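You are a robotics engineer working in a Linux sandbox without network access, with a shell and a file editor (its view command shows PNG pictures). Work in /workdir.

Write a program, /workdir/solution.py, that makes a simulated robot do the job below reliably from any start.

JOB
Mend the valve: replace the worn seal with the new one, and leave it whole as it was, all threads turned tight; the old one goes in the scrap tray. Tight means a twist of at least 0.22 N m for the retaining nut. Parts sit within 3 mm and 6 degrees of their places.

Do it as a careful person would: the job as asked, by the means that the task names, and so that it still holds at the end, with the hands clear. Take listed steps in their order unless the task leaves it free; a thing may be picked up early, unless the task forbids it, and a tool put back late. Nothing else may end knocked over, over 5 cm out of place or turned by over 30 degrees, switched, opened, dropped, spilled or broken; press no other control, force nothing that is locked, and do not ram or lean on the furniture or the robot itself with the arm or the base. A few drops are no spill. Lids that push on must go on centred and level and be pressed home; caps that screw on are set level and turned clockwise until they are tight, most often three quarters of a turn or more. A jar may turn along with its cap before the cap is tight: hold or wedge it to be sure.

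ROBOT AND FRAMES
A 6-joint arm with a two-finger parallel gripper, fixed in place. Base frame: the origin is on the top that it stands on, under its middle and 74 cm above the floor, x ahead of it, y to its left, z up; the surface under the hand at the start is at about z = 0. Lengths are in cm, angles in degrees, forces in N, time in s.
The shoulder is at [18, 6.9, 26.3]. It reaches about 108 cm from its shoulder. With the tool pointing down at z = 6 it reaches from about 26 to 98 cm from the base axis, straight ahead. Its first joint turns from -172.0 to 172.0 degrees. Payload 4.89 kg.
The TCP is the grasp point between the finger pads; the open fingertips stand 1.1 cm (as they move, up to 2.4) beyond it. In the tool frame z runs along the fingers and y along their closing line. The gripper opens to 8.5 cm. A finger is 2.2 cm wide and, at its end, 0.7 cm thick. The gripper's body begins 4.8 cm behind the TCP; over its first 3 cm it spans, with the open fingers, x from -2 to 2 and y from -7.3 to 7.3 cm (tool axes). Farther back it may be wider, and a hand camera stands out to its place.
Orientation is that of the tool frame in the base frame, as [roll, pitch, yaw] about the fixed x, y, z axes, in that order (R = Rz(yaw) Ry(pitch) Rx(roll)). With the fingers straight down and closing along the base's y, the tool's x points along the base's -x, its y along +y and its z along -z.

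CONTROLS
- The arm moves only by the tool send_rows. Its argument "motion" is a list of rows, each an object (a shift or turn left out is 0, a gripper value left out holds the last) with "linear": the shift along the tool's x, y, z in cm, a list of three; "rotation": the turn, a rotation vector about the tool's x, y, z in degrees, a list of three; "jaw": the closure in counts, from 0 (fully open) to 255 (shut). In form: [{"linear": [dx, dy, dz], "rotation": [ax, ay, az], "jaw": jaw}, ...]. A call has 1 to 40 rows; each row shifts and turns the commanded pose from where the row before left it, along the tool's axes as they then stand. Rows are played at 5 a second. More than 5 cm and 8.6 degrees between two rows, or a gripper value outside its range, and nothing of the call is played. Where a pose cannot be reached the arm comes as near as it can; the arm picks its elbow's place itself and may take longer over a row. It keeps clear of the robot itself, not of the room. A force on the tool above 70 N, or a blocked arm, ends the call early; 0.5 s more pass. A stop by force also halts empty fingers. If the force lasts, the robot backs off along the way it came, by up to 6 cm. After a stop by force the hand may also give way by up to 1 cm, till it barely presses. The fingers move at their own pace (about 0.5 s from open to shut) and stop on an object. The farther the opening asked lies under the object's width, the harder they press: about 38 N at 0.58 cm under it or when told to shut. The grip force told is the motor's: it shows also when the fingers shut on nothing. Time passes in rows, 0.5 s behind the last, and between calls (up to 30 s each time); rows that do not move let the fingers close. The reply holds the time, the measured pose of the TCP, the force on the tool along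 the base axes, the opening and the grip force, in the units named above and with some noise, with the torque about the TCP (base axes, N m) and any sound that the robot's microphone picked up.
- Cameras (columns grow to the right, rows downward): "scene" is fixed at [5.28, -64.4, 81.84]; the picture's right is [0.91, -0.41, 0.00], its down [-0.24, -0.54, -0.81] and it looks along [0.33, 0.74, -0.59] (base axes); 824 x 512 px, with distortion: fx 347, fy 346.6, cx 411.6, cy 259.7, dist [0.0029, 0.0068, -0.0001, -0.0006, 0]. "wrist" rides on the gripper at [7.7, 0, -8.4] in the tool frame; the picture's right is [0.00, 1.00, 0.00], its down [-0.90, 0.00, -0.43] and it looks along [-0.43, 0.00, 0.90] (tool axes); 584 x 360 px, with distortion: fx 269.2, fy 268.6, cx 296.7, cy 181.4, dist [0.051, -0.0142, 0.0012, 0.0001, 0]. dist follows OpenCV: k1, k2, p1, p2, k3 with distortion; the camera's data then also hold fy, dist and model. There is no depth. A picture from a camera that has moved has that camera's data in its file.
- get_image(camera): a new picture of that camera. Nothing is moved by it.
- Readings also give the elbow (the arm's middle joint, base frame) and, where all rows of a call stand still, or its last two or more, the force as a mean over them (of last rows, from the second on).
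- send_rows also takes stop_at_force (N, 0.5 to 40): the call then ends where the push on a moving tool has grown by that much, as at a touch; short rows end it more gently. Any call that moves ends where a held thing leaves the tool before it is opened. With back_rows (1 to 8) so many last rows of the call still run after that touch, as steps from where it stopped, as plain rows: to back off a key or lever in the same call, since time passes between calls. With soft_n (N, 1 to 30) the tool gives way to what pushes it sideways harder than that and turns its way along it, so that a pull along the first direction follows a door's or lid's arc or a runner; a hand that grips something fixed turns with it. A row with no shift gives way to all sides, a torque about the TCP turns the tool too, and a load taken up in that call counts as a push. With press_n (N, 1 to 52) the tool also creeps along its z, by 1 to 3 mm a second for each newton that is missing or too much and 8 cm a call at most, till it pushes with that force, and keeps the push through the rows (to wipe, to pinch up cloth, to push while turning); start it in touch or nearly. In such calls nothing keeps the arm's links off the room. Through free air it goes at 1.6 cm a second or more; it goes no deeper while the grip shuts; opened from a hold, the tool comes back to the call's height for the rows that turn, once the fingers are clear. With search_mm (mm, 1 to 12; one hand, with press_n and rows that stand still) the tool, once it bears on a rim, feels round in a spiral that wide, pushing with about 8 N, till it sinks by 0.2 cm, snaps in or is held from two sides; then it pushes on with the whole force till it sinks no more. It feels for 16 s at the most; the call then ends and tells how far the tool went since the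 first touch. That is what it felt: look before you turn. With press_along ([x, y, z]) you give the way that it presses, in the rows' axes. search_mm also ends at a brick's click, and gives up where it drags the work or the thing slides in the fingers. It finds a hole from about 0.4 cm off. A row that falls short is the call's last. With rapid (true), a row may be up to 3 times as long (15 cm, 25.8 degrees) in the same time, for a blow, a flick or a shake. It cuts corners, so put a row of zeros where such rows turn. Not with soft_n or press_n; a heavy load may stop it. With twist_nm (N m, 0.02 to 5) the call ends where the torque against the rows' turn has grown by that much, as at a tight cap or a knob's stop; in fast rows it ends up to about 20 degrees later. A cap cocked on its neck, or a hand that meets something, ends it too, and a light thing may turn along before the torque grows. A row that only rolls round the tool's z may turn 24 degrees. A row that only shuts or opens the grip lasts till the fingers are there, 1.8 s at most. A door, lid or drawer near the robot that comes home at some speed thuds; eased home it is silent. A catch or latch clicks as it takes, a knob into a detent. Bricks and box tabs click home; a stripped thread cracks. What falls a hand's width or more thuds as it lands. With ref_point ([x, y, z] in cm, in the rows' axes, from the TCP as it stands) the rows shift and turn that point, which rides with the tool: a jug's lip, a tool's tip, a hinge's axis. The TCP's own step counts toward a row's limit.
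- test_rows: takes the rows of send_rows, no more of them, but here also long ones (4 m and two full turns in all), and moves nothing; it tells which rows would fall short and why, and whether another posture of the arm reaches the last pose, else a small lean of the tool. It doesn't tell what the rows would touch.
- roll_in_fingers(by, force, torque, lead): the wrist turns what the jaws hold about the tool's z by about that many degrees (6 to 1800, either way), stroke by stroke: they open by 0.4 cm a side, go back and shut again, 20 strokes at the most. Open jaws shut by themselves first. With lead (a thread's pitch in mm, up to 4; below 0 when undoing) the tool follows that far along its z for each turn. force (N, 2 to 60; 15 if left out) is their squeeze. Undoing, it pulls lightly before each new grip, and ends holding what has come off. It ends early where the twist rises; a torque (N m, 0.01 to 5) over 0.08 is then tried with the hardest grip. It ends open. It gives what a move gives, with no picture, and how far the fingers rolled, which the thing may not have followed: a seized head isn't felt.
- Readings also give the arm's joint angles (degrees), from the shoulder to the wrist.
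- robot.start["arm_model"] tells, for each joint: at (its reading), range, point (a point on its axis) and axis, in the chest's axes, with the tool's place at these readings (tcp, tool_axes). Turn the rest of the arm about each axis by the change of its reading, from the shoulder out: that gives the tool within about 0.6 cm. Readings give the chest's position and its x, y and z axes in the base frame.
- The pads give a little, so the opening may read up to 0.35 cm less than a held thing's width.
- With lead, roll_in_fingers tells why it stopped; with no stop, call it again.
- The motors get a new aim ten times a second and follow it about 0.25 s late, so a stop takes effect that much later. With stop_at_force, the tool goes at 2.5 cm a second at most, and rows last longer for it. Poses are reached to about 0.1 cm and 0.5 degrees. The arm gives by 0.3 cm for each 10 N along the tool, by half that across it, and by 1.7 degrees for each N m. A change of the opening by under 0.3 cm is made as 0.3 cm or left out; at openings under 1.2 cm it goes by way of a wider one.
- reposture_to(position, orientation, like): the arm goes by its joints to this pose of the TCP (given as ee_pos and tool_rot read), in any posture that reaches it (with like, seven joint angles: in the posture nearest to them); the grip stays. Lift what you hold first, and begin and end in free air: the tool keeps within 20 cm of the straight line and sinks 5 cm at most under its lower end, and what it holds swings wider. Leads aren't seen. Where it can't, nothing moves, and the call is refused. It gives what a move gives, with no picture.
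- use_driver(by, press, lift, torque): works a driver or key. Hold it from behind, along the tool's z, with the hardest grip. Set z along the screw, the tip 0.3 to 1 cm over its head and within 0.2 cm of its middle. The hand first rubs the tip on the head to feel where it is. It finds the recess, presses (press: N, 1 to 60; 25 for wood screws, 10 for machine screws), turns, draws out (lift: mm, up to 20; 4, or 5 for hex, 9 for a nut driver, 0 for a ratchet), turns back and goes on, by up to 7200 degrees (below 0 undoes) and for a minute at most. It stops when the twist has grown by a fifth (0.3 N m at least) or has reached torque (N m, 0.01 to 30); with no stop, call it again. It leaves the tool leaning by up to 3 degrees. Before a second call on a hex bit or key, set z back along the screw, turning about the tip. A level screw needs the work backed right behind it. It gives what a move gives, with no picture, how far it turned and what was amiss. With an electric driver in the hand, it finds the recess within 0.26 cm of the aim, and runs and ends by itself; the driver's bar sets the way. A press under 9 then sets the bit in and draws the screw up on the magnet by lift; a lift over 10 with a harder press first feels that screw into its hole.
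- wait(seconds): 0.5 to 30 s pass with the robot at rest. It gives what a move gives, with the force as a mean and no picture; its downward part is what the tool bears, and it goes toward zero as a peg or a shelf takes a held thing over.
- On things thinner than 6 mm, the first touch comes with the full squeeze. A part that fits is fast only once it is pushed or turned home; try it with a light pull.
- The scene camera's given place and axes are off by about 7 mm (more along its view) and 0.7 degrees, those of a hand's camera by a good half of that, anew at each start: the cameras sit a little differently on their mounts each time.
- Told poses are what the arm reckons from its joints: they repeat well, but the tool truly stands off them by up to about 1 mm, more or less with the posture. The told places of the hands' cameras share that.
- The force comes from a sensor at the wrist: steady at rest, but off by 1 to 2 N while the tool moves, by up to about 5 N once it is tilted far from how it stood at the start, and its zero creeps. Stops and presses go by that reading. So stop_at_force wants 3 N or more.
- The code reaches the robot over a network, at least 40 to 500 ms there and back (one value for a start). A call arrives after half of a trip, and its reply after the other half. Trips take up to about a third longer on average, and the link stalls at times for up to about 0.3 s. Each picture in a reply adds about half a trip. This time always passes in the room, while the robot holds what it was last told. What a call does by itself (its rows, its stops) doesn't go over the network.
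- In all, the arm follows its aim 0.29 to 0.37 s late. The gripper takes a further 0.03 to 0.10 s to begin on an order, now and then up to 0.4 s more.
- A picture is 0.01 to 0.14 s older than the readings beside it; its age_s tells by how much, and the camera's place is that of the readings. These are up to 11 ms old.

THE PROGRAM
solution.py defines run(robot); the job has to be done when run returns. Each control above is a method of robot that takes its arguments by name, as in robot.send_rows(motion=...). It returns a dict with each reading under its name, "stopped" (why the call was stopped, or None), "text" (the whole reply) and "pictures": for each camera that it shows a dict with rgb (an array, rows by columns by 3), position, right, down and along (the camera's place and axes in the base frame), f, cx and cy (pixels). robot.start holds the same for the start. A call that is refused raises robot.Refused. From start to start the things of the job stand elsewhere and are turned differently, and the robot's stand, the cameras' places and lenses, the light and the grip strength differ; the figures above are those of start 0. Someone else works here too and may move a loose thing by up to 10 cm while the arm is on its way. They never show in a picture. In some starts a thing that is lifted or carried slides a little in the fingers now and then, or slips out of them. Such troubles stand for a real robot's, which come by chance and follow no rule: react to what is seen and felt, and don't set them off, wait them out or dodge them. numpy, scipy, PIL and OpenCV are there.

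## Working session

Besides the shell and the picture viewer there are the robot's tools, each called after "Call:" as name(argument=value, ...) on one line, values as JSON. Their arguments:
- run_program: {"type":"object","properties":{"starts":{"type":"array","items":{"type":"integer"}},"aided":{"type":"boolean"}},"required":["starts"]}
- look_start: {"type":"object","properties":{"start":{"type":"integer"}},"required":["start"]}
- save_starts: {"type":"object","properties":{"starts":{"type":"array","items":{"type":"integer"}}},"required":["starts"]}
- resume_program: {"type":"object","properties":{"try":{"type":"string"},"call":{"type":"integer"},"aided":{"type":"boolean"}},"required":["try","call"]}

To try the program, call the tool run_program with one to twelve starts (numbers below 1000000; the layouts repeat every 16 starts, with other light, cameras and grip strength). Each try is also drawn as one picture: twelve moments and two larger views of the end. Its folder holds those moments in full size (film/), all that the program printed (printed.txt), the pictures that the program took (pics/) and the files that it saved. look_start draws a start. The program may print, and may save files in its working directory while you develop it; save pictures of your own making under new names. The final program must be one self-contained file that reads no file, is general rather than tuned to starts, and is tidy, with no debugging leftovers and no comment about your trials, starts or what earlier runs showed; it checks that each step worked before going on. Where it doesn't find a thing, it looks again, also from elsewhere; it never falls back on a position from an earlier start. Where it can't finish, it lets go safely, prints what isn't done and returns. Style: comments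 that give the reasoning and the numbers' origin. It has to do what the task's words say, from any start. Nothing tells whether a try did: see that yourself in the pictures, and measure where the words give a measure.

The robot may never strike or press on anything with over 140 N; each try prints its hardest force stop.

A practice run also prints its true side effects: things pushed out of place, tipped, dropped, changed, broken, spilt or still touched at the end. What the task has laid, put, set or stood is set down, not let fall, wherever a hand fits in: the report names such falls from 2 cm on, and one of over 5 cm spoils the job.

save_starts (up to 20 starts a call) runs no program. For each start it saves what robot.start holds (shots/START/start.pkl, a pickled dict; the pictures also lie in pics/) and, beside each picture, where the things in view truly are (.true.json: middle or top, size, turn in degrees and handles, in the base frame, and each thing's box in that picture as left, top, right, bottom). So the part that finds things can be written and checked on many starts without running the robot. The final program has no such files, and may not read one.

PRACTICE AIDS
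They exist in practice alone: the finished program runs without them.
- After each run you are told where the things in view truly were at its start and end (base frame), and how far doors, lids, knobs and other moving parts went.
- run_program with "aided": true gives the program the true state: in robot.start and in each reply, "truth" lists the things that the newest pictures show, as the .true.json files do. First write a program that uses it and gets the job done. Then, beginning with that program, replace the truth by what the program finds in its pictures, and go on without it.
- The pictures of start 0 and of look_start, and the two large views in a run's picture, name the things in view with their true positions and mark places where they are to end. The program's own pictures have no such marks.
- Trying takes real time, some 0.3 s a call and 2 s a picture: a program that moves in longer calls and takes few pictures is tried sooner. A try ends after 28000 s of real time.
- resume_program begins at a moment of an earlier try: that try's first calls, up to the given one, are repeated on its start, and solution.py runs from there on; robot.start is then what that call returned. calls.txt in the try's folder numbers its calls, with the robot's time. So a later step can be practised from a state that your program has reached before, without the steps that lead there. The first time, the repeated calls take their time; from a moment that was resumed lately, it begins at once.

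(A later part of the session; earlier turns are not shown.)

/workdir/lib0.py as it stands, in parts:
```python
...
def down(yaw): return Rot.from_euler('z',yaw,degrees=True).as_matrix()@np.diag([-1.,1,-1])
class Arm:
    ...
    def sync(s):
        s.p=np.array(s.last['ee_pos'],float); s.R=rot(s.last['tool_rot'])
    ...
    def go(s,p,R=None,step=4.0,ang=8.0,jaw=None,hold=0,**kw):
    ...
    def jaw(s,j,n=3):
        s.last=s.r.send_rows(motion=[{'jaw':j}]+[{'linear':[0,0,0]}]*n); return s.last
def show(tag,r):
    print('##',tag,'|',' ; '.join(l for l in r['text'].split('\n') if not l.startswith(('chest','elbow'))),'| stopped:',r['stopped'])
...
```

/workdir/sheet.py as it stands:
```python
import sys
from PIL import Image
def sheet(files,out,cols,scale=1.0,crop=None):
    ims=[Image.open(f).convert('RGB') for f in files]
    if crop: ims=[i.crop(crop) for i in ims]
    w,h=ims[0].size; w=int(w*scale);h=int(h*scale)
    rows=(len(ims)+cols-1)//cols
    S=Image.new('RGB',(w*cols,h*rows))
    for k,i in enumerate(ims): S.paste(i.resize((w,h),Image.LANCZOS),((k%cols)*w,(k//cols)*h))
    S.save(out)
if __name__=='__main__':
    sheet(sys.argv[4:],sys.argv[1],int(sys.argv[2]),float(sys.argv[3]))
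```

View /workdir/v/a.png

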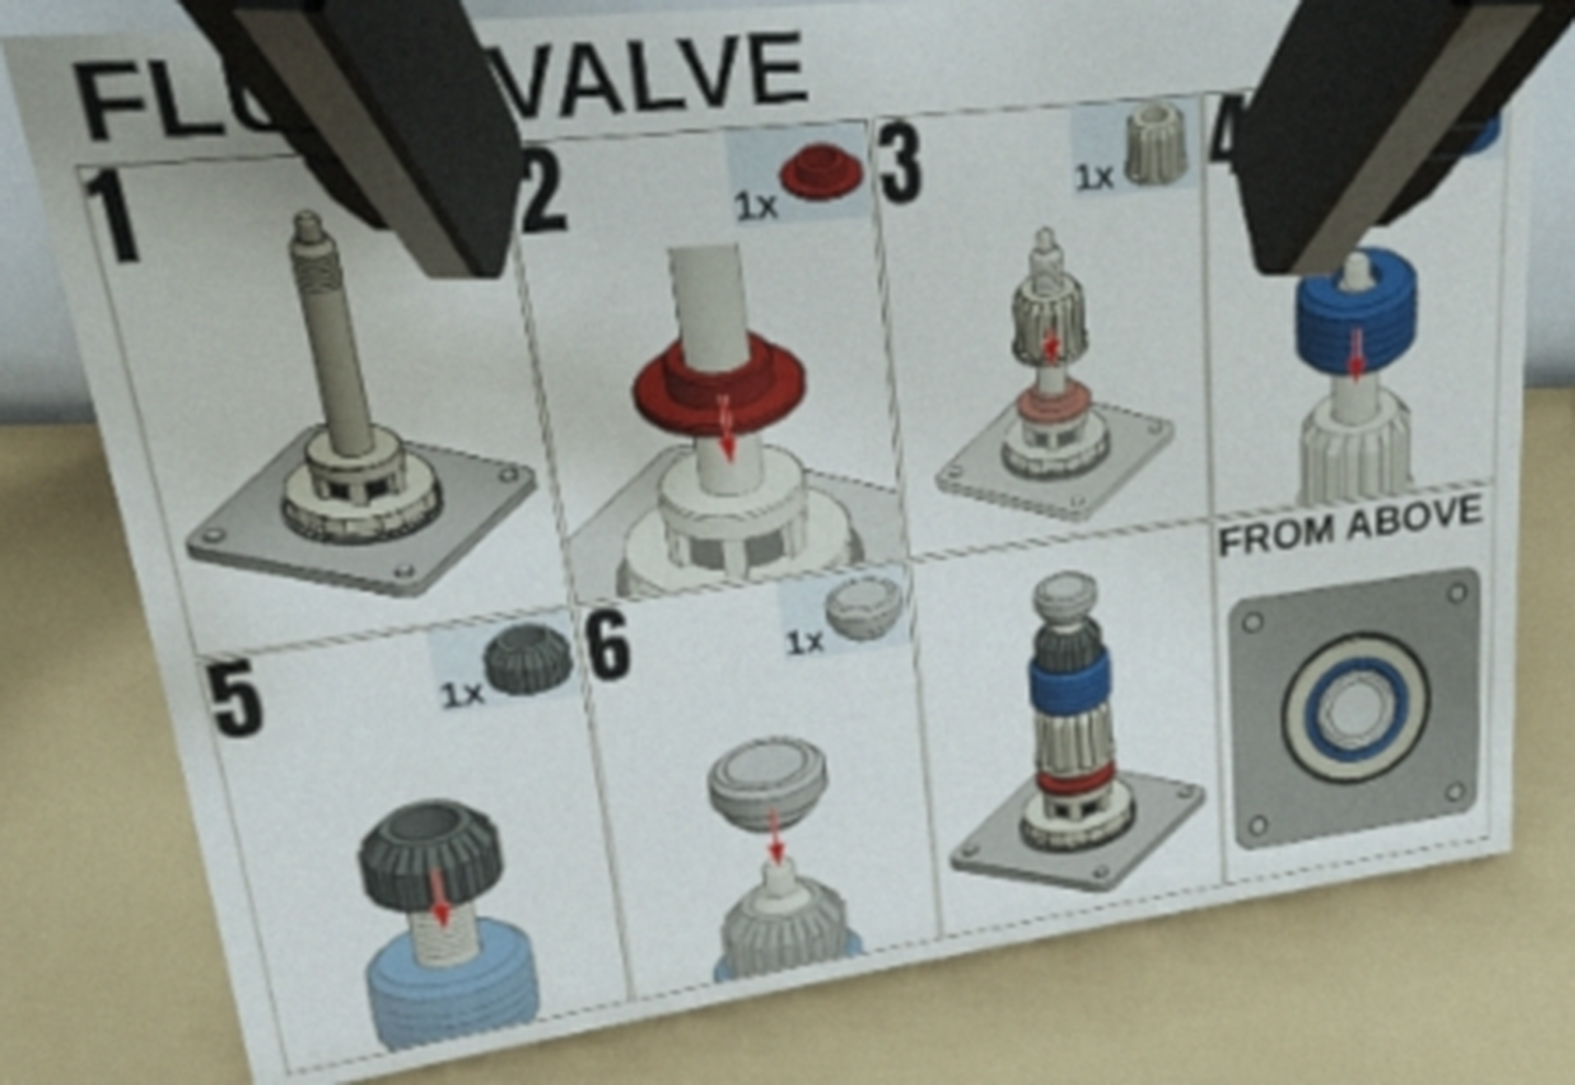

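View /workdir/v/b.png

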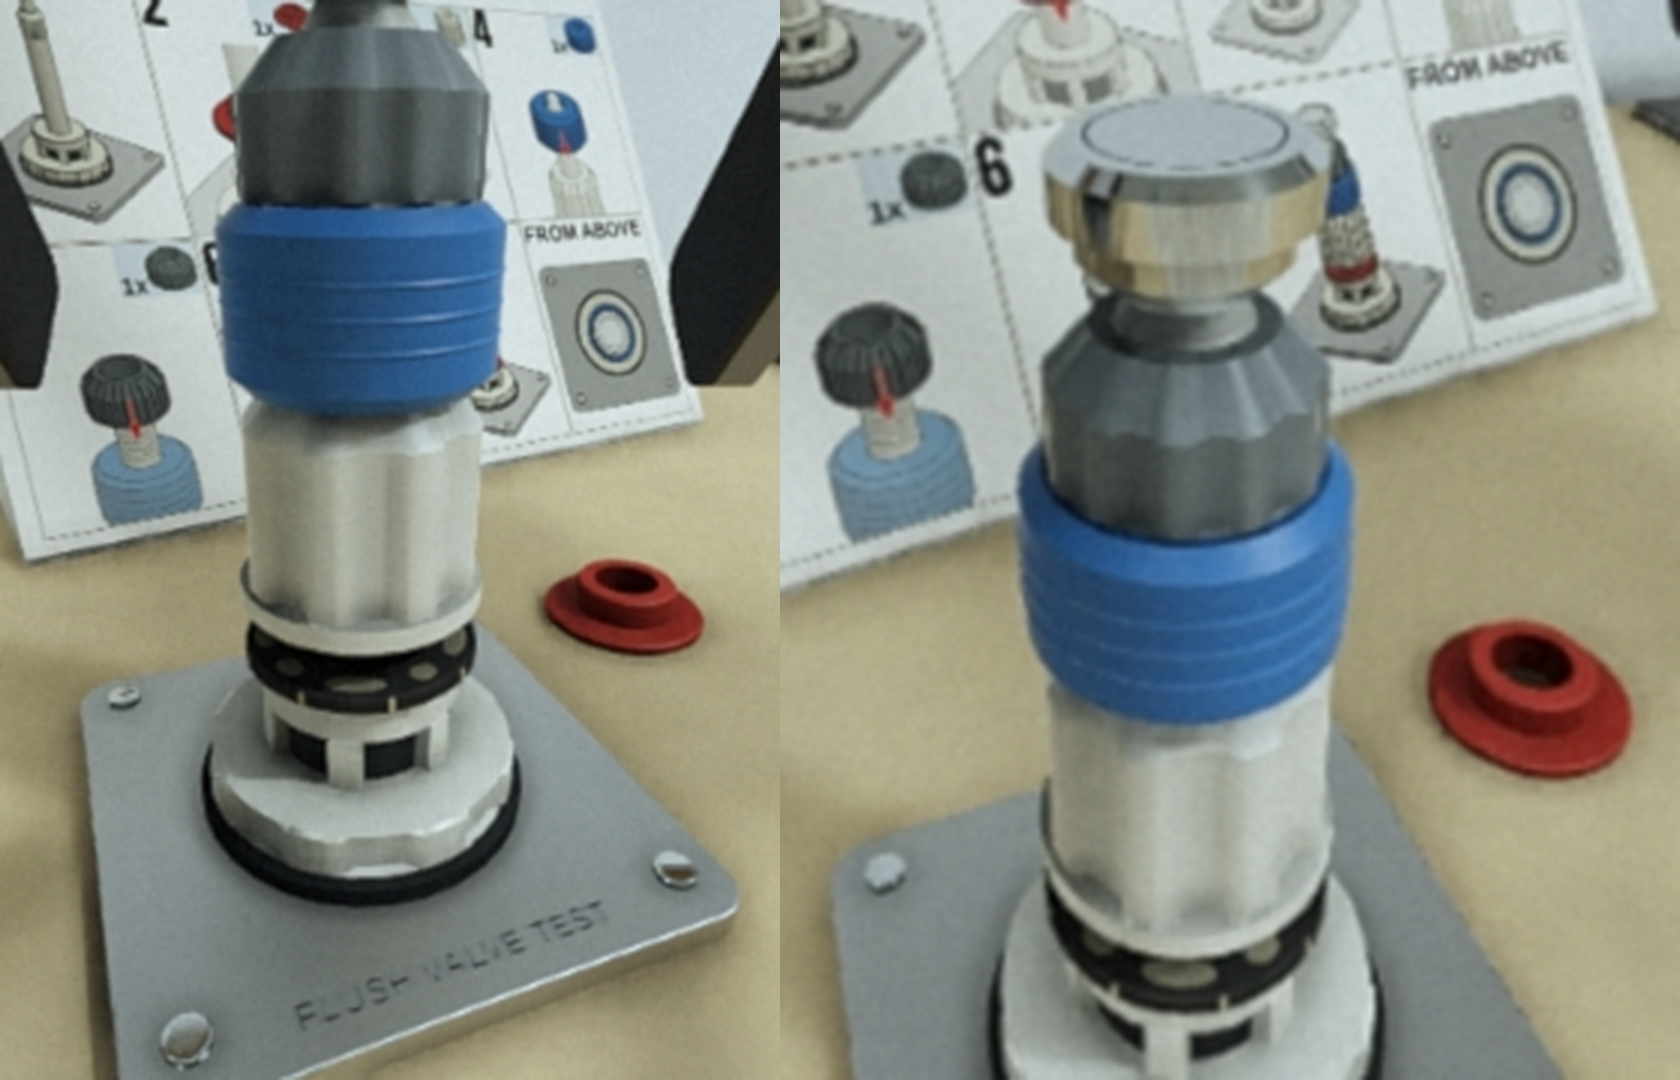

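```bash
cd /workdir; cat > body.py <<'E'
def run(robot):
    a=Arm(robot)
    V=np.array([50,-3.2,0.])
    sc=robot.start['pictures']['scene']
    print({k:v for k,v in sc.items() if k!='rgb'})
    al=sc['along']; c=sc['position']
    # hand side-on to the scene camera
    y=al; z=sc['down']; x=np.cross(y,z)
    R=np.stack([x,y,z],1)
    p=c+al*33+z*11
    print(p,R)
    show('a',a.go(p,R)); robot.get_image(camera='scene')
    show('a',a.jaw(150)); robot.get_image(camera='scene')
    R2=R@Rot.from_euler('z',90,degrees=True).as_matrix()
    show('a',a.go(p,R2)); robot.get_image(camera='scene')
    show('a',a.jaw(0)); robot.get_image(camera='scene')
    show('a',a.go(V+[0,0,32],down(0)))
    for j in (20,40,60,80,100,120,140,160,180,200,220,255,0): show('j%d'%j,a.jaw(j,2))
    show('a',a.go(V+[0,0,21.2],down(0),step=2,hold=2)); robot.get_image(camera='wrist')
    show('grip',a.jaw(255,4)); robot.get_image(camera='wrist')
    for i in range(12):
        show('pull',a.go(a.p+[0,0,0.2],hold=2))
    show('up',a.go(a.p+[0,0,4],hold=2)); r=robot.get_image(camera='wrist'); print(r['truth'])
E
cat lib0.py body.py > solution.py
cat > pr.py <<'E'
import sys,re
for l in open(sys.argv[1]):
    l=re.sub(r" ; joints allow[^;|]*","",l.rstrip())
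    if len(sys.argv)<3: l=re.sub(r" ; joint angles[^;|]*","",l)
    for a,b in (('clock: ','t'),('ee_pos: ','p'),('tool_rot: ','r'),('contact_force: ','F'),('ft_torque: ','T'),('grip_width: ','w'),('grip_force: ','g'),(' ; ',' '),('| stopped: None',''),(', ',',')): l=l.replace(a,b)
    print(l[:600])
E
```

```text
(no output)
```

Call:
run_program(starts=[4], aided=true)

```text
start 4: the program ran to its end; ended at 75 s after 40 calls; force stops 0; side effects: valve button is still touched; picture: runs/003_start4/film.png
truly, at the start (base frame, cm): new seal middle [62.9, 2.4, 0.8], turned -66.0 degrees; piston middle [50.0, -3.2, 9.2], turned 0.0 degrees; float middle [50.0, -3.2, 13.6], turned 0.0 degrees; retaining nut middle [50.0, -3.2, 16.7], turned 0.0 degrees; flush button middle [50.0, -3.2, 20.0], turned 0.0 degrees; worn seal middle [50.0, -3.2, 5.8], turned 0.0 degrees; valve scrap top [75.2, -15.3, 0.4], turned -7.0 degrees
truly, at the end (base frame, cm): new seal middle [62.9, 2.4, 0.8], turned -66.0 degrees; piston middle [50.0, -3.2, 9.2], turned 0.0 degrees; float middle [50.0, -3.2, 13.6], turned 0.0 degrees; retaining nut middle [50.0, -3.2, 16.7], turned 0.0 degrees; flush button middle [50.0, -3.2, 26.4], turned 0.0 degrees; worn seal middle [50.0, -3.2, 5.8], turned 0.0 degrees; valve scrap top [75.2, -15.3, 0.4], turned -7.0 degrees; leaflet middle [60.8, 27.2, 13.3], turned 8.0 degrees; scrap tray middle [75.2, -15.3, 1.1], turned -7.0 degrees
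180.0] ; contact_force: [-0.1, -0.2, -0.5] ; mean force: [0.01, -0.21, -0.48] ; ft_torque: [0.04, -0.03, -0.01] ; grip_width: 4.36 ; grip_force: 41.4 ; joint angles: [-21.9, -1.1, 0.0, 124.2, 123.0, 89.9, -21.9] ; joints allow a turn about the tool's z of: [190.0, -150.0] | stopped: None
## pull | clock: 70.9 ; ee_pos: [49.98, -3.21, 23.37] ; tool_rot: [179.9, 0.0, 180.0] ; contact_force: [0.0, 0.0, -0.5] ; mean force: [-0.02, -0.16, -0.41] ; ft_torque: [0.01, -0.01, -0.01] ; grip_width: 4.36 ; grip_force: 41.6 ; joint angles: [-21.9, -1.3, 0.0, 124.0, 122.7, 89.9, -21.9] ; joints allow a turn about the tool's z of: [190.0, -150.0] | stopped: None
## pull | clock: 72.7 ; ee_pos: [49.98, -3.19, 23.56] ; tool_rot: [179.9, 0.0, 180.0] ; contact_force: [-0.1, -0.3, -0.5] ; mean force: [-0.18, -0.29, -0.44] ; ft_torque: [0.04, -0.03, 0.0] ; grip_width: 4.36 ; grip_force: 41.3 ; joint angles: [-21.9, -1.5, 0.0, 123.9, 122.3, 89.9, -21.9] ; joints allow a turn about the tool's z of: [190.0, -150.0] | stopped: None
## up | clock: 74.4 ; ee_pos: [50.0, -3.22, 27.57] ; tool_rot: [179.9, 0.0, 180.0] ; contact_force: [0.1, -0.4, -0.6] ; mean force: [-0.22, -0.14, -0.25] ; ft_torque: [0.07, 0.0, -0.01] ; grip_width: 4.36 ; grip_force: 41.6 ; joint angles: [-21.9, -4.5, 0.0, 120.0, 115.4, 89.9, -21.9] ; joints allow a turn about the tool's z of: [190.0, -150.0] | stopped: None
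[{'name': 'new seal', 'centre': [62.9, 2.4, 0.8], 'size': [5.8, 5.8, 1.6], 'yaw': -66.0, 'tilt': 0, 'foot_top_z': [0.0, 1.6]}, {'name': 'piston', 'centre': [50.0, -3.2, 9.2], 'size': [5.8, 5.8, 5.2], 'yaw': 0.0, 'tilt': 0, 'foot_top_z': [6.6, 11.8]}, {'name': 'float', 'centre': [50.0, -3.2, 13.6], 'size': [5.8, 5.8, 3.6], 'yaw': 0.0, 'tilt': 0, 'foot_top_z': [11.8, 15.4]}, {'name': 'retaining nut', 'centre': [50.0, -3.2, 16.7], 'size': [4.8, 4.8, 2.7], 'yaw': 0.0, 'tilt': 0, 'foot_top_z': [15.4, 18.1]}, {'name': 'flush button', 'centre': [50.0, -3.2, 26.4], 'size': [4.4, 4.4, 2.5], 'yaw': 0.0, 'tilt': 0, 'foot_top_z': [25.1, 27.6]}, {'name': 'worn seal', 'centre': [50.0, -3.2, 5.8], 'size': [5.8, 5.8, 1.6], 'yaw': 0.0, 'tilt': 0, 'foot_top_z': [5.0, 6.6]}, {'name': 'valve scrap', 'top': [75.2, -15.3, 0.4], 'size': [10.4, 10.4], 'yaw': -7.0}, {'name': 'leaflet', 'centre': [60.8, 27.2, 13.3], 'size': [42.0, 19.3, 26.5], 'yaw': 8.0, 'tilt': 0, 'foot_top_z': [0.0, 26.5]}, {'name': 'scrap tray', 'centre': [75.2, -15.3, 1.1], 'size': [11.0, 11.0, 2.2], 'yaw': -7.0, 'tilt': 0, 'foot_top_z': [0.0, 2.2]}]
```

```bash
cd /workdir; R=runs/003_start4; python3 pr.py $R/printed.txt | cut -c1-170 | sed 's/p\[.*w\(.*\) g/ w\1 g/;' | head -28;  python3 pr.py $R/printed.txt | grep -E "grip|pull"| cut -c1-170; ls $R/pics | grep png; python3 sheet.py v/a.png 2 1.0 $(ls $R/pics/*scene.png | tail -4); python3 sheet.py v/b.png 3 1.0 $(ls $R/pics/*wrist.png | tail -3)
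```

```text
{'position': array([ 40.44,-64.44, 65.92]),'right': array([ 0.7849,-0.6196, 0.    ]),'down': array([-0.3071,-0.3891,-0.8685]),'along': array([ 0.5381, 0.6817,-0.4957]),'f
[ 54.8192 -46.224   40.0084] [[-7.8493332e-01  5.3810000e-01 -3.0710000e-01]
 [ 6.1956932e-01  6.8170000e-01 -3.8910000e-01]
 [-2.4640000e-05 -4.9570000e-01 -8.6850000e-01]]
## a | t3.3  w8.52 g0.1
## a | t6.2  w3.56 g0.1
## a | t10.6  w3.56 g0.1
## a | t13.7  w8.52 g0.0
## a | t18.9  w8.52 g0.0
## j20 | t20.9  w7.84 g0.0
## j40 | t22.9  w7.24 g0.1
## j60 | t24.8  w6.53 g0.0
## j80 | t26.8  w5.84 g0.1
## j100 | t28.7  w5.24 g0.0
## j120 | t30.7  w4.52 g0.0
## j140 | t32.7  w3.83 g0.1
## j160 | t34.6  w3.12 g0.1
## j180 | t36.6  w2.52 g0.0
## j200 | t38.6  w1.85 g0.1
## j220 | t40.5  w1.12 g0.0
## j255 | t42.5  w0.0 g30.6
## j0 | t44.9  w8.52 g0.0
## a | t47.6  w8.52 g0.1
## grip | t50.9  w4.36 g41.9
## pull | t53.3  w4.36 g41.6
## pull | t55.0  w4.36 g42.0
## pull | t56.8  w4.36 g41.4; heard: pop 
## pull | t58.5  w4.36 g41.7
## grip | t50.9 p[49.98,-3.2,21.21] r[179.9,0.0,180.0] F[0.0,-0.2,0.7] mean force: [0.01,-0.39,0.72] T[0.03,-0.02,0.01] w4.36 g41.9
## pull | t53.3 p[49.98,-3.2,21.21] r[179.9,0.0,180.0] F[0.4,-0.1,-5.8] mean force: [0.83,-0.29,-5.09] T[-0.01,-0.06,0.02] w4.36 g41.6
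## pull | t55.0 p[49.98,-3.2,21.21] r[179.9,0.0,180.0] F[0.8,-0.5,-12.3] mean force: [1.04,-0.37,-11.42] T[0.01,-0.04,0.0] w4.36 g42.0
## pull | t56.8 p[49.98,-3.19,21.82] r[179.9,0.0,180.0] F[0.0,0.0,-0.5] mean force: [-0.24,-0.01,-2.15] T[0.02,-0.03,0.0] w4.36 g41.4; heard: pop 
## pull | t58.5 p[49.97,-3.19,21.98] r[179.9,0.0,180.0] F[0.0,-0.4,-0.8] mean force: [0.02,-0.22,-0.75] T[0.07,-0.03,0.0] w4.36 g41.7
## pull | t60.3 p[49.99,-3.2,22.17] r[179.9,0.0,180.0] F[0.1,-0.3,-0.7] mean force: [0.01,-0.22,-0.6] T[0.05,0.01,0.0] w4.36 g40.7
## pull | t62.1 p[49.98,-3.18,22.36] r[179.9,0.0,180.0] F[-0.1,-0.4,-0.7] mean force: [-0.19,-0.39,-0.61] T[0.07,-0.02,-0.01] w4.36 g41.3
## pull | t63.8 p[49.98,-3.2,22.56] r[179.9,0.0,180.0] F[-0.1,0.0,-0.7] mean force: [-0.21,-0.14,-0.64] T[0.01,-0.04,-0.01] w4.36 g41.6
## pull | t65.6 p[49.97,-3.18,22.74] r[179.9,0.0,180.0] F[-0.1,0.0,-0.4] mean force: [-0.06,0.05,-0.35] T[0.02,-0.02,-0.02] w4.36 g41.4
## pull | t67.3 p[49.98,-3.2,22.95] r[179.9,0.0,180.0] F[0.0,0.1,-0.6] mean force: [0.0,0.1,-0.63] T[-0.01,-0.03,-0.01] w4.36 g42.0
## pull | t69.1 p[49.99,-3.19,23.18] r[179.9,0.0,180.0] F[-0.1,-0.2,-0.5] mean force: [0.01,-0.21,-0.48] T[0.04,-0.03,-0.01] w4.36 g41.4
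## pull | t70.9 p[49.98,-3.21,23.37] r[179.9,0.0,180.0] F[0.0,0.0,-0.5] mean force: [-0.02,-0.16,-0.41] T[0.01,-0.01,-0.01] w4.36 g41.6
## pull | t72.7 p[49.98,-3.19,23.56] r[179.9,0.0,180.0] F[-0.1,-0.3,-0.5] mean force: [-0.18,-0.29,-0.44] T[0.04,-0.03,0.0] w4.36 g41.3
000_scene.png
000_wrist.png
002_scene.png
004_scene.png
006_scene.png
008_scene.png
029_wrist.png
032_wrist.png
050_wrist.png
```

View /workdir/v/a.png

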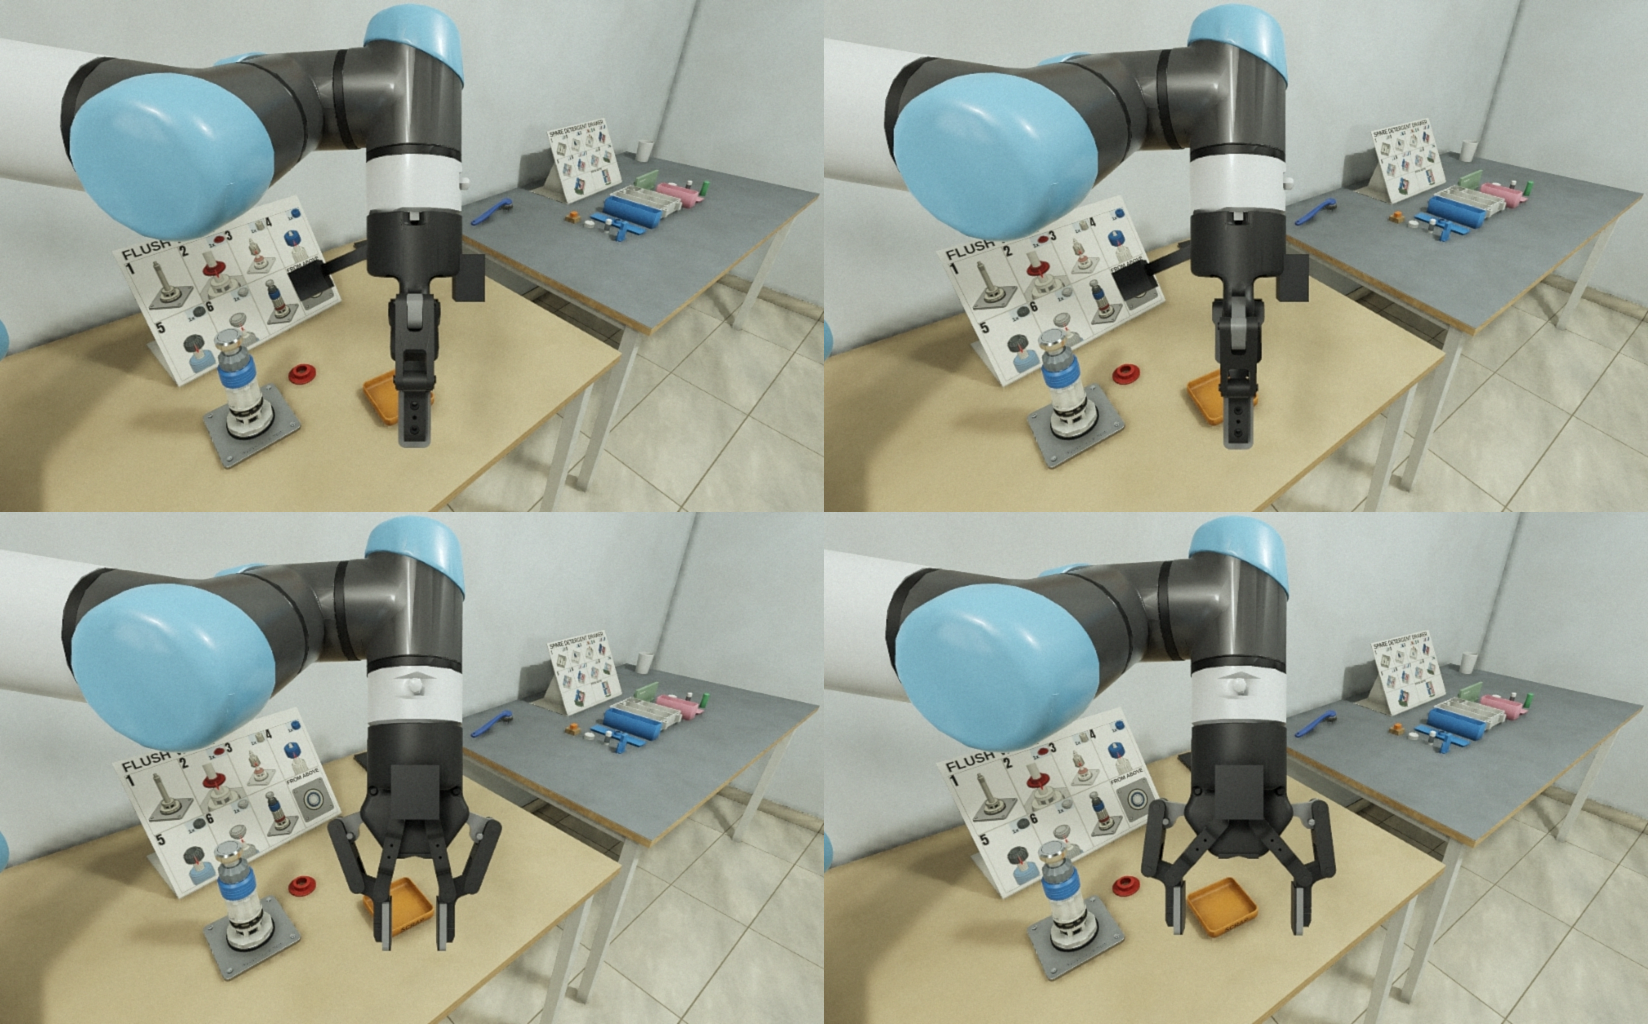

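View /workdir/v/b.png

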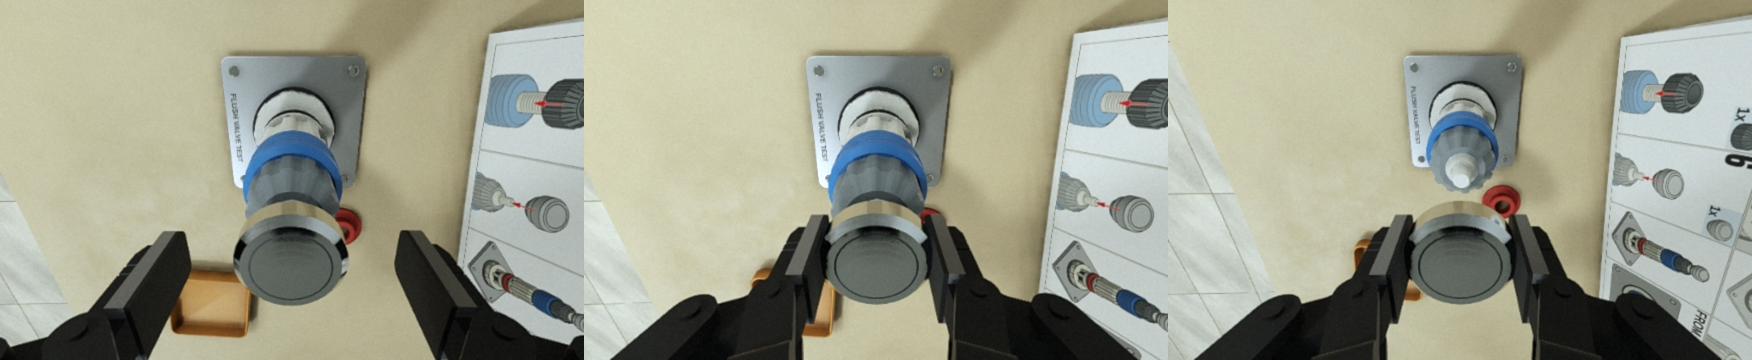

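```bash
cd /workdir; R=runs/003_start4; python3 pr.py $R/printed.txt j | grep "## a" | cut -c1-250; cat $R/pics/004_scene.json; python3 - <<'E'
import json,numpy as np,cv2
from lib0 import *
c=json.load(open('runs/003_start4/pics/004_scene.json'))
print(c)
E
python3 -c "
from PIL import Image
a=Image.open('/workdir/runs/003_start4/pics/004_scene.png').crop((270,130,510,470)).resize((960,1360),Image.LANCZOS); a.save('/workdir/v/a.png')"
```

```text
## a | t3.3 p[54.75,-46.22,39.91] r[-150.4,-0.3,141.7] F[1.5,-0.4,0.4] T[0.05,0.16,-0.08] w8.52 g0.1 joint angles: [-44.8,23.7,0.0,73.5,100.5,119.4,-7.4]
## a | t6.2 p[54.75,-46.2,39.93] r[-150.3,-0.1,141.8] F[1.4,-0.2,0.7] mean force: [1.38,-0.25,0.41] T[0.05,0.14,-0.07] w3.56 g0.1 joint angles: [-44.7,23.5,0.0,73.7,100.8,119.5,-7.5]
## a | t10.6 p[54.75,-46.19,39.95] r[-179.7,29.7,51.8] F[1.7,-0.2,0.4] T[0.03,0.19,-0.09] w3.56 g0.1 joint angles: [-44.7,23.6,0.0,73.5,100.5,119.5,82.7]
## a | t13.7 p[54.76,-46.2,39.94] r[-179.7,29.7,51.9] F[1.7,-0.1,0.4] mean force: [1.59,-0.3,0.44] T[0.03,0.18,-0.09] w8.52 g0.0 joint angles: [-44.7,23.6,0.0,73.5,100.5,119.5,82.6]
## a | t18.9 p[49.97,-3.18,31.97] r[179.9,0.0,-179.9] F[-0.1,-0.2,0.3] T[0.04,-0.04,0.0] w8.52 g0.0 joint angles: [-21.9,-7.0,0.0,115.3,108.2,89.9,-22.0]
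## a | t47.6 p[49.98,-3.17,21.14] r[179.8,0.0,180.0] F[0.1,0.1,0.4] mean force: [0.23,-0.14,0.28] T[0.0,-0.01,0.01] w8.52 g0.1 joint angles: [-21.9,0.8,0.0,125.9,126.6,89.8,-21.9]
{"position": [40.44, -64.44, 65.92], "right": [0.7849, -0.6196, 0.0], "down": [-0.3071, -0.3891, -0.8685], "along": [0.5381, 0.6817, -0.4957], "f": 425.3, "cx": 411.6, "cy": 259.7, "fy": 424.8, "dist": [0.0029, 0.0068, -0.0001, -0.0006, 0], "model": "radial", "age_s": 0.023}{'position': [40.44, -64.44, 65.92], 'right': [0.7849, -0.6196, 0.0], 'down': [-0.3071, -0.3891, -0.8685], 'along': [0.5381, 0.6817, -0.4957], 'f': 425.3, 'cx': 411.6, 'cy': 259.7, 'fy': 424.8, 'dist': [0.0029, 0.0068, -0.0001, -0.0006, 0], 'model': 'radial', 'age_s': 0.023}
```

```bash
cd /workdir; cat >> lib0.py <<'E'
def tilt(az,th=45): return down(az)@Rot.from_euler('y',-th,degrees=True).as_matrix()
def tr(robot,name,cam='scene'):
    r=robot.get_image(camera=cam)
    for t in r['truth']:
        if t['name']==name: return {k:t[k] for k in('centre','yaw','tilt')}
def J(w): return int(round((8.52-w)/8.52*255))
def turn(a,deg,dz=0.0,step=20,hold=0,**kw):
    """deg>0: anticlockwise from above"""
    n=int(np.ceil(abs(deg)/step))
    rows=[{'linear':[0,0,-dz/n],'rotation':[0,0,-deg/n]} for _ in range(n)]+[{'linear':[0,0,0]}]*hold
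    a.last=a.r.send_rows(motion=rows,**kw)
    a.R=Rot.from_euler('z',deg,degrees=True).as_matrix()@a.R; a.p=a.p+[0,0,dz]
    if a.last['stopped']: a.sync()
    return a.last
E
cat > body.py <<'E'
def run(robot):
    a=Arm(robot)
    V=np.array([50,-3.2,0.])
    a.go(V+[0,0,32],down(0))
    a.go(V+[0,0,21.6],down(0),step=2,hold=2)
    a.jaw(255,4)
    show('pull',a.go(a.p+[0,0,1.5],step=0.2))
    a.go(a.p+[0,0,4])
    a.go([40,-18,27]); a.go([40,-18,4.5])
    show('set',a.go([40,-18,2.0],step=0.2,stop_at_force=4))
    show('open',a.jaw(0)); a.go(a.p+[0,0,6]); print(tr(robot,'flush button','wrist'))
    a.go([40,-18,30]);a.go(V+[0,0,30],down(-90));a.go(V+[0,0,30],down(-170))
    show('at',a.go(V+[0,0,17.9],step=2,hold=2));robot.get_image(camera='wrist')
    show('grip',a.jaw(255,4));robot.get_image(camera='wrist')
    for i in range(4): show('t',turn(a,2.5,hold=2))
    for i in range(10): show('t',turn(a,30,hold=2))
    print(tr(robot,'retaining nut','wrist'))
    show('open',a.jaw(0));print(tr(robot,'retaining nut','wrist'))
E
cat lib0.py body.py > solution.py
```

```text
(no output)
```

Call:
run_program(starts=[4], aided=true)

```text
start 4: the program ran to its end; ended at 71 s after 35 calls; force stops 0; side effects: none; picture: runs/004_start4/film.png
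truly, at the start (base frame, cm): new seal middle [62.9, 2.4, 0.8], turned -66.0 degrees; piston middle [50.0, -3.2, 9.2], turned 0.0 degrees; float middle [50.0, -3.2, 13.6], turned 0.0 degrees; retaining nut middle [50.0, -3.2, 16.7], turned 0.0 degrees; flush button middle [50.0, -3.2, 20.0], turned 0.0 degrees; worn seal middle [50.0, -3.2, 5.8], turned 0.0 degrees; valve scrap top [75.2, -15.3, 0.4], turned -7.0 degrees
truly, at the end (base frame, cm): new seal middle [62.9, 2.4, 0.8], turned -66.0 degrees; piston middle [50.0, -3.2, 9.2], turned 0.0 degrees; float middle [50.0, -3.2, 13.6], turned 0.0 degrees; retaining nut middle [50.0, -3.2, 16.9], turned -53.0 degrees; flush button middle [40.0, -18.0, 1.3], turned 0.0 degrees; worn seal middle [50.0, -3.2, 5.8], turned 0.0 degrees; valve scrap top [75.2, -15.3, 0.4], turned -7.0 degrees; scrap tray middle [75.2, -15.3, 1.1], turned -7.0 degrees; leaflet middle [60.8, 27.2, 13.3], turned 8.0 degrees
4.11] ; ft_torque: [0.18, 0.17, -0.03] ; grip_width: 4.64 ; grip_force: 39.1 ; joint angles: [-22.0, 4.2, 0.0, 128.3, 132.3, 89.8, -12.2] ; joints allow a turn about the tool's z of: [180.0, -160.0] | stopped: None
## t | clock: 58.4 ; ee_pos: [49.93, -3.21, 18.02] ; tool_rot: [179.8, -0.2, -159.8] ; contact_force: [-6.3, -0.8, 3.7] ; mean force: [-6.31, -0.86, 3.59] ; ft_torque: [0.06, 0.0, -0.02] ; grip_width: 4.64 ; grip_force: 39.3 ; joint angles: [-21.9, 4.2, 0.0, 128.2, 132.1, 90.0, -42.1] ; joints allow a turn about the tool's z of: [210.0, -130.0] | stopped: None
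## t | clock: 60.3 ; ee_pos: [49.96, -3.24, 18.03] ; tool_rot: [179.7, -0.2, -129.6] ; contact_force: [-5.1, -0.9, 4.0] ; mean force: [-5.15, -0.88, 3.98] ; ft_torque: [0.22, 0.21, -0.04] ; grip_width: 4.64 ; grip_force: 39.0 ; joint angles: [-21.9, 4.3, 0.0, 128.0, 131.9, 90.1, -72.3] ; joints allow a turn about the tool's z of: [240.0, -100.0] | stopped: None
## t | clock: 62.3 ; ee_pos: [49.98, -3.26, 18.03] ; tool_rot: [179.7, -0.1, -99.8] ; contact_force: [-2.2, -1.9, 3.3] ; mean force: [-1.9, -1.97, 3.25] ; ft_torque: [-0.01, 0.3, -0.03] ; grip_width: 4.64 ; grip_force: 38.8 ; joint angles: [-21.8, 4.3, 0.0, 128.0, 132.1, 90.2, -102.0] ; joints allow a turn about the tool's z of: [270.0, -70.0] | stopped: None
## t | clock: 64.2 ; ee_pos: [50.01, -3.25, 18.04] ; tool_rot: [179.8, 0.0, -69.7] ; contact_force: [-3.0, -1.2, 3.0] ; mean force: [-2.64, -1.25, 3.01] ; ft_torque: [-0.16, 0.06, -0.04] ; grip_width: 4.64 ; grip_force: 39.6 ; joint angles: [-21.8, 4.3, 0.0, 128.1, 132.2, 90.2, -132.1] ; joints allow a turn about the tool's z of: [300.0, -40.0] | stopped: None
## t | clock: 66.2 ; ee_pos: [50.05, -3.25, 18.08] ; tool_rot: [179.8, 0.0, -39.7] ; contact_force: [-3.7, -1.5, 5.3] ; mean force: [-3.82, -1.45, 5.51] ; ft_torque: [0.06, 0.05, -0.01] ; grip_width: 4.64 ; grip_force: 39.2 ; joint angles: [-21.8, 4.3, 0.0, 128.1, 132.3, 90.2, -162.1] ; joints allow a turn about the tool's z of: [330.0, -10.0] | stopped: None
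{'centre': [50.0, -3.2, 16.9], 'yaw': -53.0, 'tilt': 0}
## open | clock: 69.6 ; ee_pos: [50.05, -3.25, 18.08] ; tool_rot: [179.7, -0.1, -39.5] ; contact_force: [0.0, 0.0, 0.0] ; mean force: [0.23, -0.1, 0.08] ; ft_torque: [0.02, 0.0, 0.01] ; grip_width: 8.52 ; grip_force: 0.1 ; joint angles: [-21.7, 4.3, 0.0, 128.1, 132.3, 90.3, -162.2] ; joints allow a turn about the tool's z of: [330.0, -10.0] | stopped: None
{'centre': [50.0, -3.2, 16.9], 'yaw': -53.0, 'tilt': 0}
```

```bash
cd /workdir; R=$(ls -d runs/* | tail -1); python3 pr.py $R/printed.txt | sed 's/F\[[^]]*\] mean force: /F/' | cut -c1-220; tail -1 $R/calls.txt
```

```text
## pull | t9.9 p[50.04,-3.19,23.16] r[180.0,0.0,180.0] F[-0.2,0.1,-0.6] T[-0.01,-0.03,-0.01] w4.39 g41.4; heard: pop 
## set | t19.1 p[39.95,-17.98,2.88] r[180.0,0.0,180.0] F[-0.1,0.0,1.0] T[0.0,-0.04,0.01] w4.39 g41.5; stopped in row 11: the force on the tool changed by as much as was asked; the commanded pose now lies on the row's lin
## open | t21.4 p[39.94,-17.98,2.87] r[180.0,0.0,180.0] F[-0.15,0.22,0.47] T[0.01,-0.02,0.02] w8.52 g0.1
{'centre': [40.0,-18.0,1.3],'yaw': 0.0,'tilt': 0}
## at | t35.9 p[50.03,-3.16,17.92] r[-179.7,0.0,10.0] F[0.09,0.08,0.01] T[0.0,-0.03,0.02] w8.52 g0.1
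## grip | t38.9 p[50.04,-3.18,17.97] r[-179.9,-0.1,10.4] F[-0.46,0.01,2.43] T[0.4,-0.06,0.28] w4.72 g41.4
## t | t41.4 p[50.04,-3.18,17.95] r[-179.9,-0.1,12.4] F[-0.06,0.22,3.29] T[0.33,-0.01,-0.17] w4.68 g39.9
## t | t43.1 p[50.04,-3.17,17.94] r[180.0,-0.2,14.9] F[-0.17,0.39,3.71] T[-0.38,-0.17,0.12] w4.68 g39.9
## t | t44.9 p[50.03,-3.17,17.93] r[-180.0,-0.2,17.7] F[0.19,-0.09,0.96] T[-0.59,-0.13,-0.03] w4.68 g39.4
## t | t46.7 p[50.03,-3.17,17.92] r[-180.0,-0.2,19.9] F[-0.08,0.08,0.86] T[0.35,0.04,0.15] w4.64 g39.8
## t | t48.6 p[50.01,-3.14,17.93] r[180.0,-0.2,49.9] F[-0.67,0.57,0.3] T[0.08,0.02,0.03] w4.64 g39.7
## t | t50.5 p[49.98,-3.13,17.95] r[180.0,-0.2,80.3] F[-3.77,1.88,3.03] T[0.06,0.01,-0.04] w4.64 g38.8
## t | t52.5 p[49.93,-3.14,17.95] r[179.8,-0.3,110.3] F[-4.87,2.04,3.78] T[0.07,-0.1,-0.01] w4.64 g39.0
## t | t54.4 p[49.91,-3.16,17.96] r[179.8,-0.2,140.3] F[-5.17,1.25,3.81] T[0.26,-0.12,-0.02] w4.64 g39.6
## t | t56.4 p[49.89,-3.19,17.97] r[179.8,-0.2,170.2] F[-5.87,-1.04,4.11] T[0.18,0.17,-0.03] w4.64 g39.1
## t | t58.4 p[49.93,-3.21,18.02] r[179.8,-0.2,-159.8] F[-6.31,-0.86,3.59] T[0.06,0.0,-0.02] w4.64 g39.3
## t | t60.3 p[49.96,-3.24,18.03] r[179.7,-0.2,-129.6] F[-5.15,-0.88,3.98] T[0.22,0.21,-0.04] w4.64 g39.0
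## t | t62.3 p[49.98,-3.26,18.03] r[179.7,-0.1,-99.8] F[-1.9,-1.97,3.25] T[-0.01,0.3,-0.03] w4.64 g38.8
## t | t64.2 p[50.01,-3.25,18.04] r[179.8,0.0,-69.7] F[-2.64,-1.25,3.01] T[-0.16,0.06,-0.04] w4.64 g39.6
## t | t66.2 p[50.05,-3.25,18.08] r[179.8,0.0,-39.7] F[-3.82,-1.45,5.51] T[0.06,0.05,-0.01] w4.64 g39.2
{'centre': [50.0,-3.2,16.9],'yaw': -53.0,'tilt': 0}
## open | t69.6 p[50.05,-3.25,18.08] r[179.7,-0.1,-39.5] F[0.23,-0.1,0.08] T[0.02,0.0,0.01] w8.52 g0.1
{'centre': [50.0,-3.2,16.9],'yaw': -53.0,'tilt': 0}
35 70.1 s get_image
```

```bash
cd /workdir; cat > body.py <<'E'
def run(robot):
    a=Arm(robot)
    V=np.array([50,-3.2,0.])
    a.go(V+[0,0,18.1],down(140))
    for k in range(4):
        turn(a,-300,step=24)
        show('grip',a.jaw(J(4.5),4))
        for i in range(5):
            show('t',turn(a,60,dz=0.04,hold=2))
            show('  lift',a.go(a.p+[0,0,0.25],hold=2))
            f=a.last['mean force']
            if f[2]>-3: break
            a.go(a.p-[0,0,0.25])
        print(tr(robot,'retaining nut','wrist'))
        if f[2]>-3: break
        a.jaw(0)
    show('up',a.go(a.p+[0,0,5],step=0.3,stop_at_force=10))
    print(tr(robot,'retaining nut','wrist'))
E
cat lib0.py body.py > solution.py
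cat > last.sh <<'E'
R=$(ls -d /workdir/runs/* | tail -1); echo $R; python3 /workdir/pr.py $R/printed.txt $1 | sed 's/F\[[^]]*\] mean force: /F/' | cut -c1-${W:-220}; tail -1 $R/calls.txt
E
```

```text
(no output)
```

Call:
resume_program(try="004_start4", call=34, aided=true)

```text
start 4: the program ran to its end; ended at 221 s after 79 calls; force stops 0; side effects: none; picture: runs/005_start4/film.png
truly, at the start (base frame, cm): new seal middle [62.9, 2.4, 0.8], turned -66.0 degrees; piston middle [50.0, -3.2, 9.2], turned 0.0 degrees; float middle [50.0, -3.2, 13.6], turned 0.0 degrees; retaining nut middle [50.0, -3.2, 16.7], turned 0.0 degrees; flush button middle [50.0, -3.2, 20.0], turned 0.0 degrees; worn seal middle [50.0, -3.2, 5.8], turned 0.0 degrees; valve scrap top [75.2, -15.3, 0.4], turned -7.0 degrees
truly, at the end (base frame, cm): new seal middle [62.9, 2.4, 0.8], turned -66.0 degrees; piston middle [50.0, -3.2, 9.2], turned 0.0 degrees; float middle [50.0, -3.2, 13.6], turned 0.0 degrees; retaining nut middle [50.0, -3.2, 17.5], turned 65.0 degrees; flush button middle [40.0, -18.0, 1.3], turned 0.0 degrees; worn seal middle [50.0, -3.2, 5.8], turned 0.0 degrees; valve scrap top [75.2, -15.3, 0.4], turned -7.0 degrees; leaflet middle [60.8, 27.2, 13.3], turned 8.0 degrees; scrap tray middle [75.2, -15.3, 1.1], turned -7.0 degrees
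.59, -2.91, 0.19] ; ft_torque: [-0.14, 0.11, -0.03] ; grip_width: 4.64 ; grip_force: 20.1 ; joint angles: [-21.9, 3.7, 0.0, 127.8, 131.3, 89.9, -41.3] ; joints allow a turn about the tool's z of: [210.0, -130.0] | stopped: None
##   lift | clock: 200.0 ; ee_pos: [49.97, -3.2, 18.47] ; tool_rot: [179.8, -0.1, -160.4] ; contact_force: [-1.3, -3.0, -7.9] ; mean force: [-1.41, -2.96, -7.33] ; ft_torque: [-0.18, 0.08, -0.03] ; grip_width: 4.64 ; grip_force: 20.4 ; joint angles: [-21.9, 3.7, 0.0, 127.9, 131.4, 89.9, -41.5] ; joints allow a turn about the tool's z of: [210.0, -130.0] | stopped: None
## t | clock: 203.5 ; ee_pos: [50.0, -3.23, 18.5] ; tool_rot: [179.9, 0.1, -100.5] ; contact_force: [-3.4, -2.3, 0.4] ; mean force: [-3.21, -2.46, 0.35] ; ft_torque: [-0.16, 0.04, -0.03] ; grip_width: 4.64 ; grip_force: 20.2 ; joint angles: [-21.9, 3.7, 0.0, 127.8, 131.4, 89.9, -101.4] ; joints allow a turn about the tool's z of: [270.0, -70.0] | stopped: None
##   lift | clock: 205.2 ; ee_pos: [50.0, -3.23, 18.5] ; tool_rot: [179.9, 0.1, -100.5] ; contact_force: [-1.3, -3.0, -7.6] ; mean force: [-1.69, -2.97, -7.27] ; ft_torque: [-0.19, 0.0, 0.0] ; grip_width: 4.64 ; grip_force: 19.9 ; joint angles: [-22.0, 3.7, 0.0, 127.9, 131.4, 89.9, -101.5] ; joints allow a turn about the tool's z of: [270.0, -70.0] | stopped: None
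## t | clock: 208.8 ; ee_pos: [50.03, -3.24, 18.52] ; tool_rot: [180.0, 0.2, -40.3] ; contact_force: [-3.1, -2.0, -0.2] ; mean force: [-3.1, -1.98, -0.15] ; ft_torque: [-0.19, 0.1, -0.03] ; grip_width: 4.64 ; grip_force: 20.0 ; joint angles: [-21.9, 3.7, 0.0, 127.7, 131.3, 90.0, -161.6] ; joints allow a turn about the tool's z of: [330.0, -10.0] | stopped: None
##   lift | clock: 210.5 ; ee_pos: [50.03, -3.24, 18.52] ; tool_rot: [179.9, 0.1, -40.4] ; contact_force: [4.0, -3.0, -8.9] ; mean force: [3.73, -2.78, -8.61] ; ft_torque: [-0.12, 0.09, 0.05] ; grip_width: 4.64 ; grip_force: 19.7 ; joint angles: [-21.9, 3.7, 0.0, 127.8, 131.3, 90.0, -161.4] ; joints allow a turn about the tool's z of: [330.0, -10.0] | stopped: None
{'centre': [50.0, -3.2, 17.5], 'yaw': 65.0, 'tilt': 0}
## up | clock: 219.7 ; ee_pos: [50.0, -3.15, 23.43] ; tool_rot: [-179.6, 0.2, -40.5] ; contact_force: [0.2, -0.2, 0.1] ; ft_torque: [0.04, 0.02, -0.02] ; grip_width: 8.52 ; grip_force: 0.1 ; joint angles: [-22.1, -1.4, 0.0, 124.0, 122.6, 89.5, -161.6] ; joints allow a turn about the tool's z of: [330.0, -10.0] | stopped: None
{'centre': [50.0, -3.2, 17.5], 'yaw': 65.0, 'tilt': 0}
```

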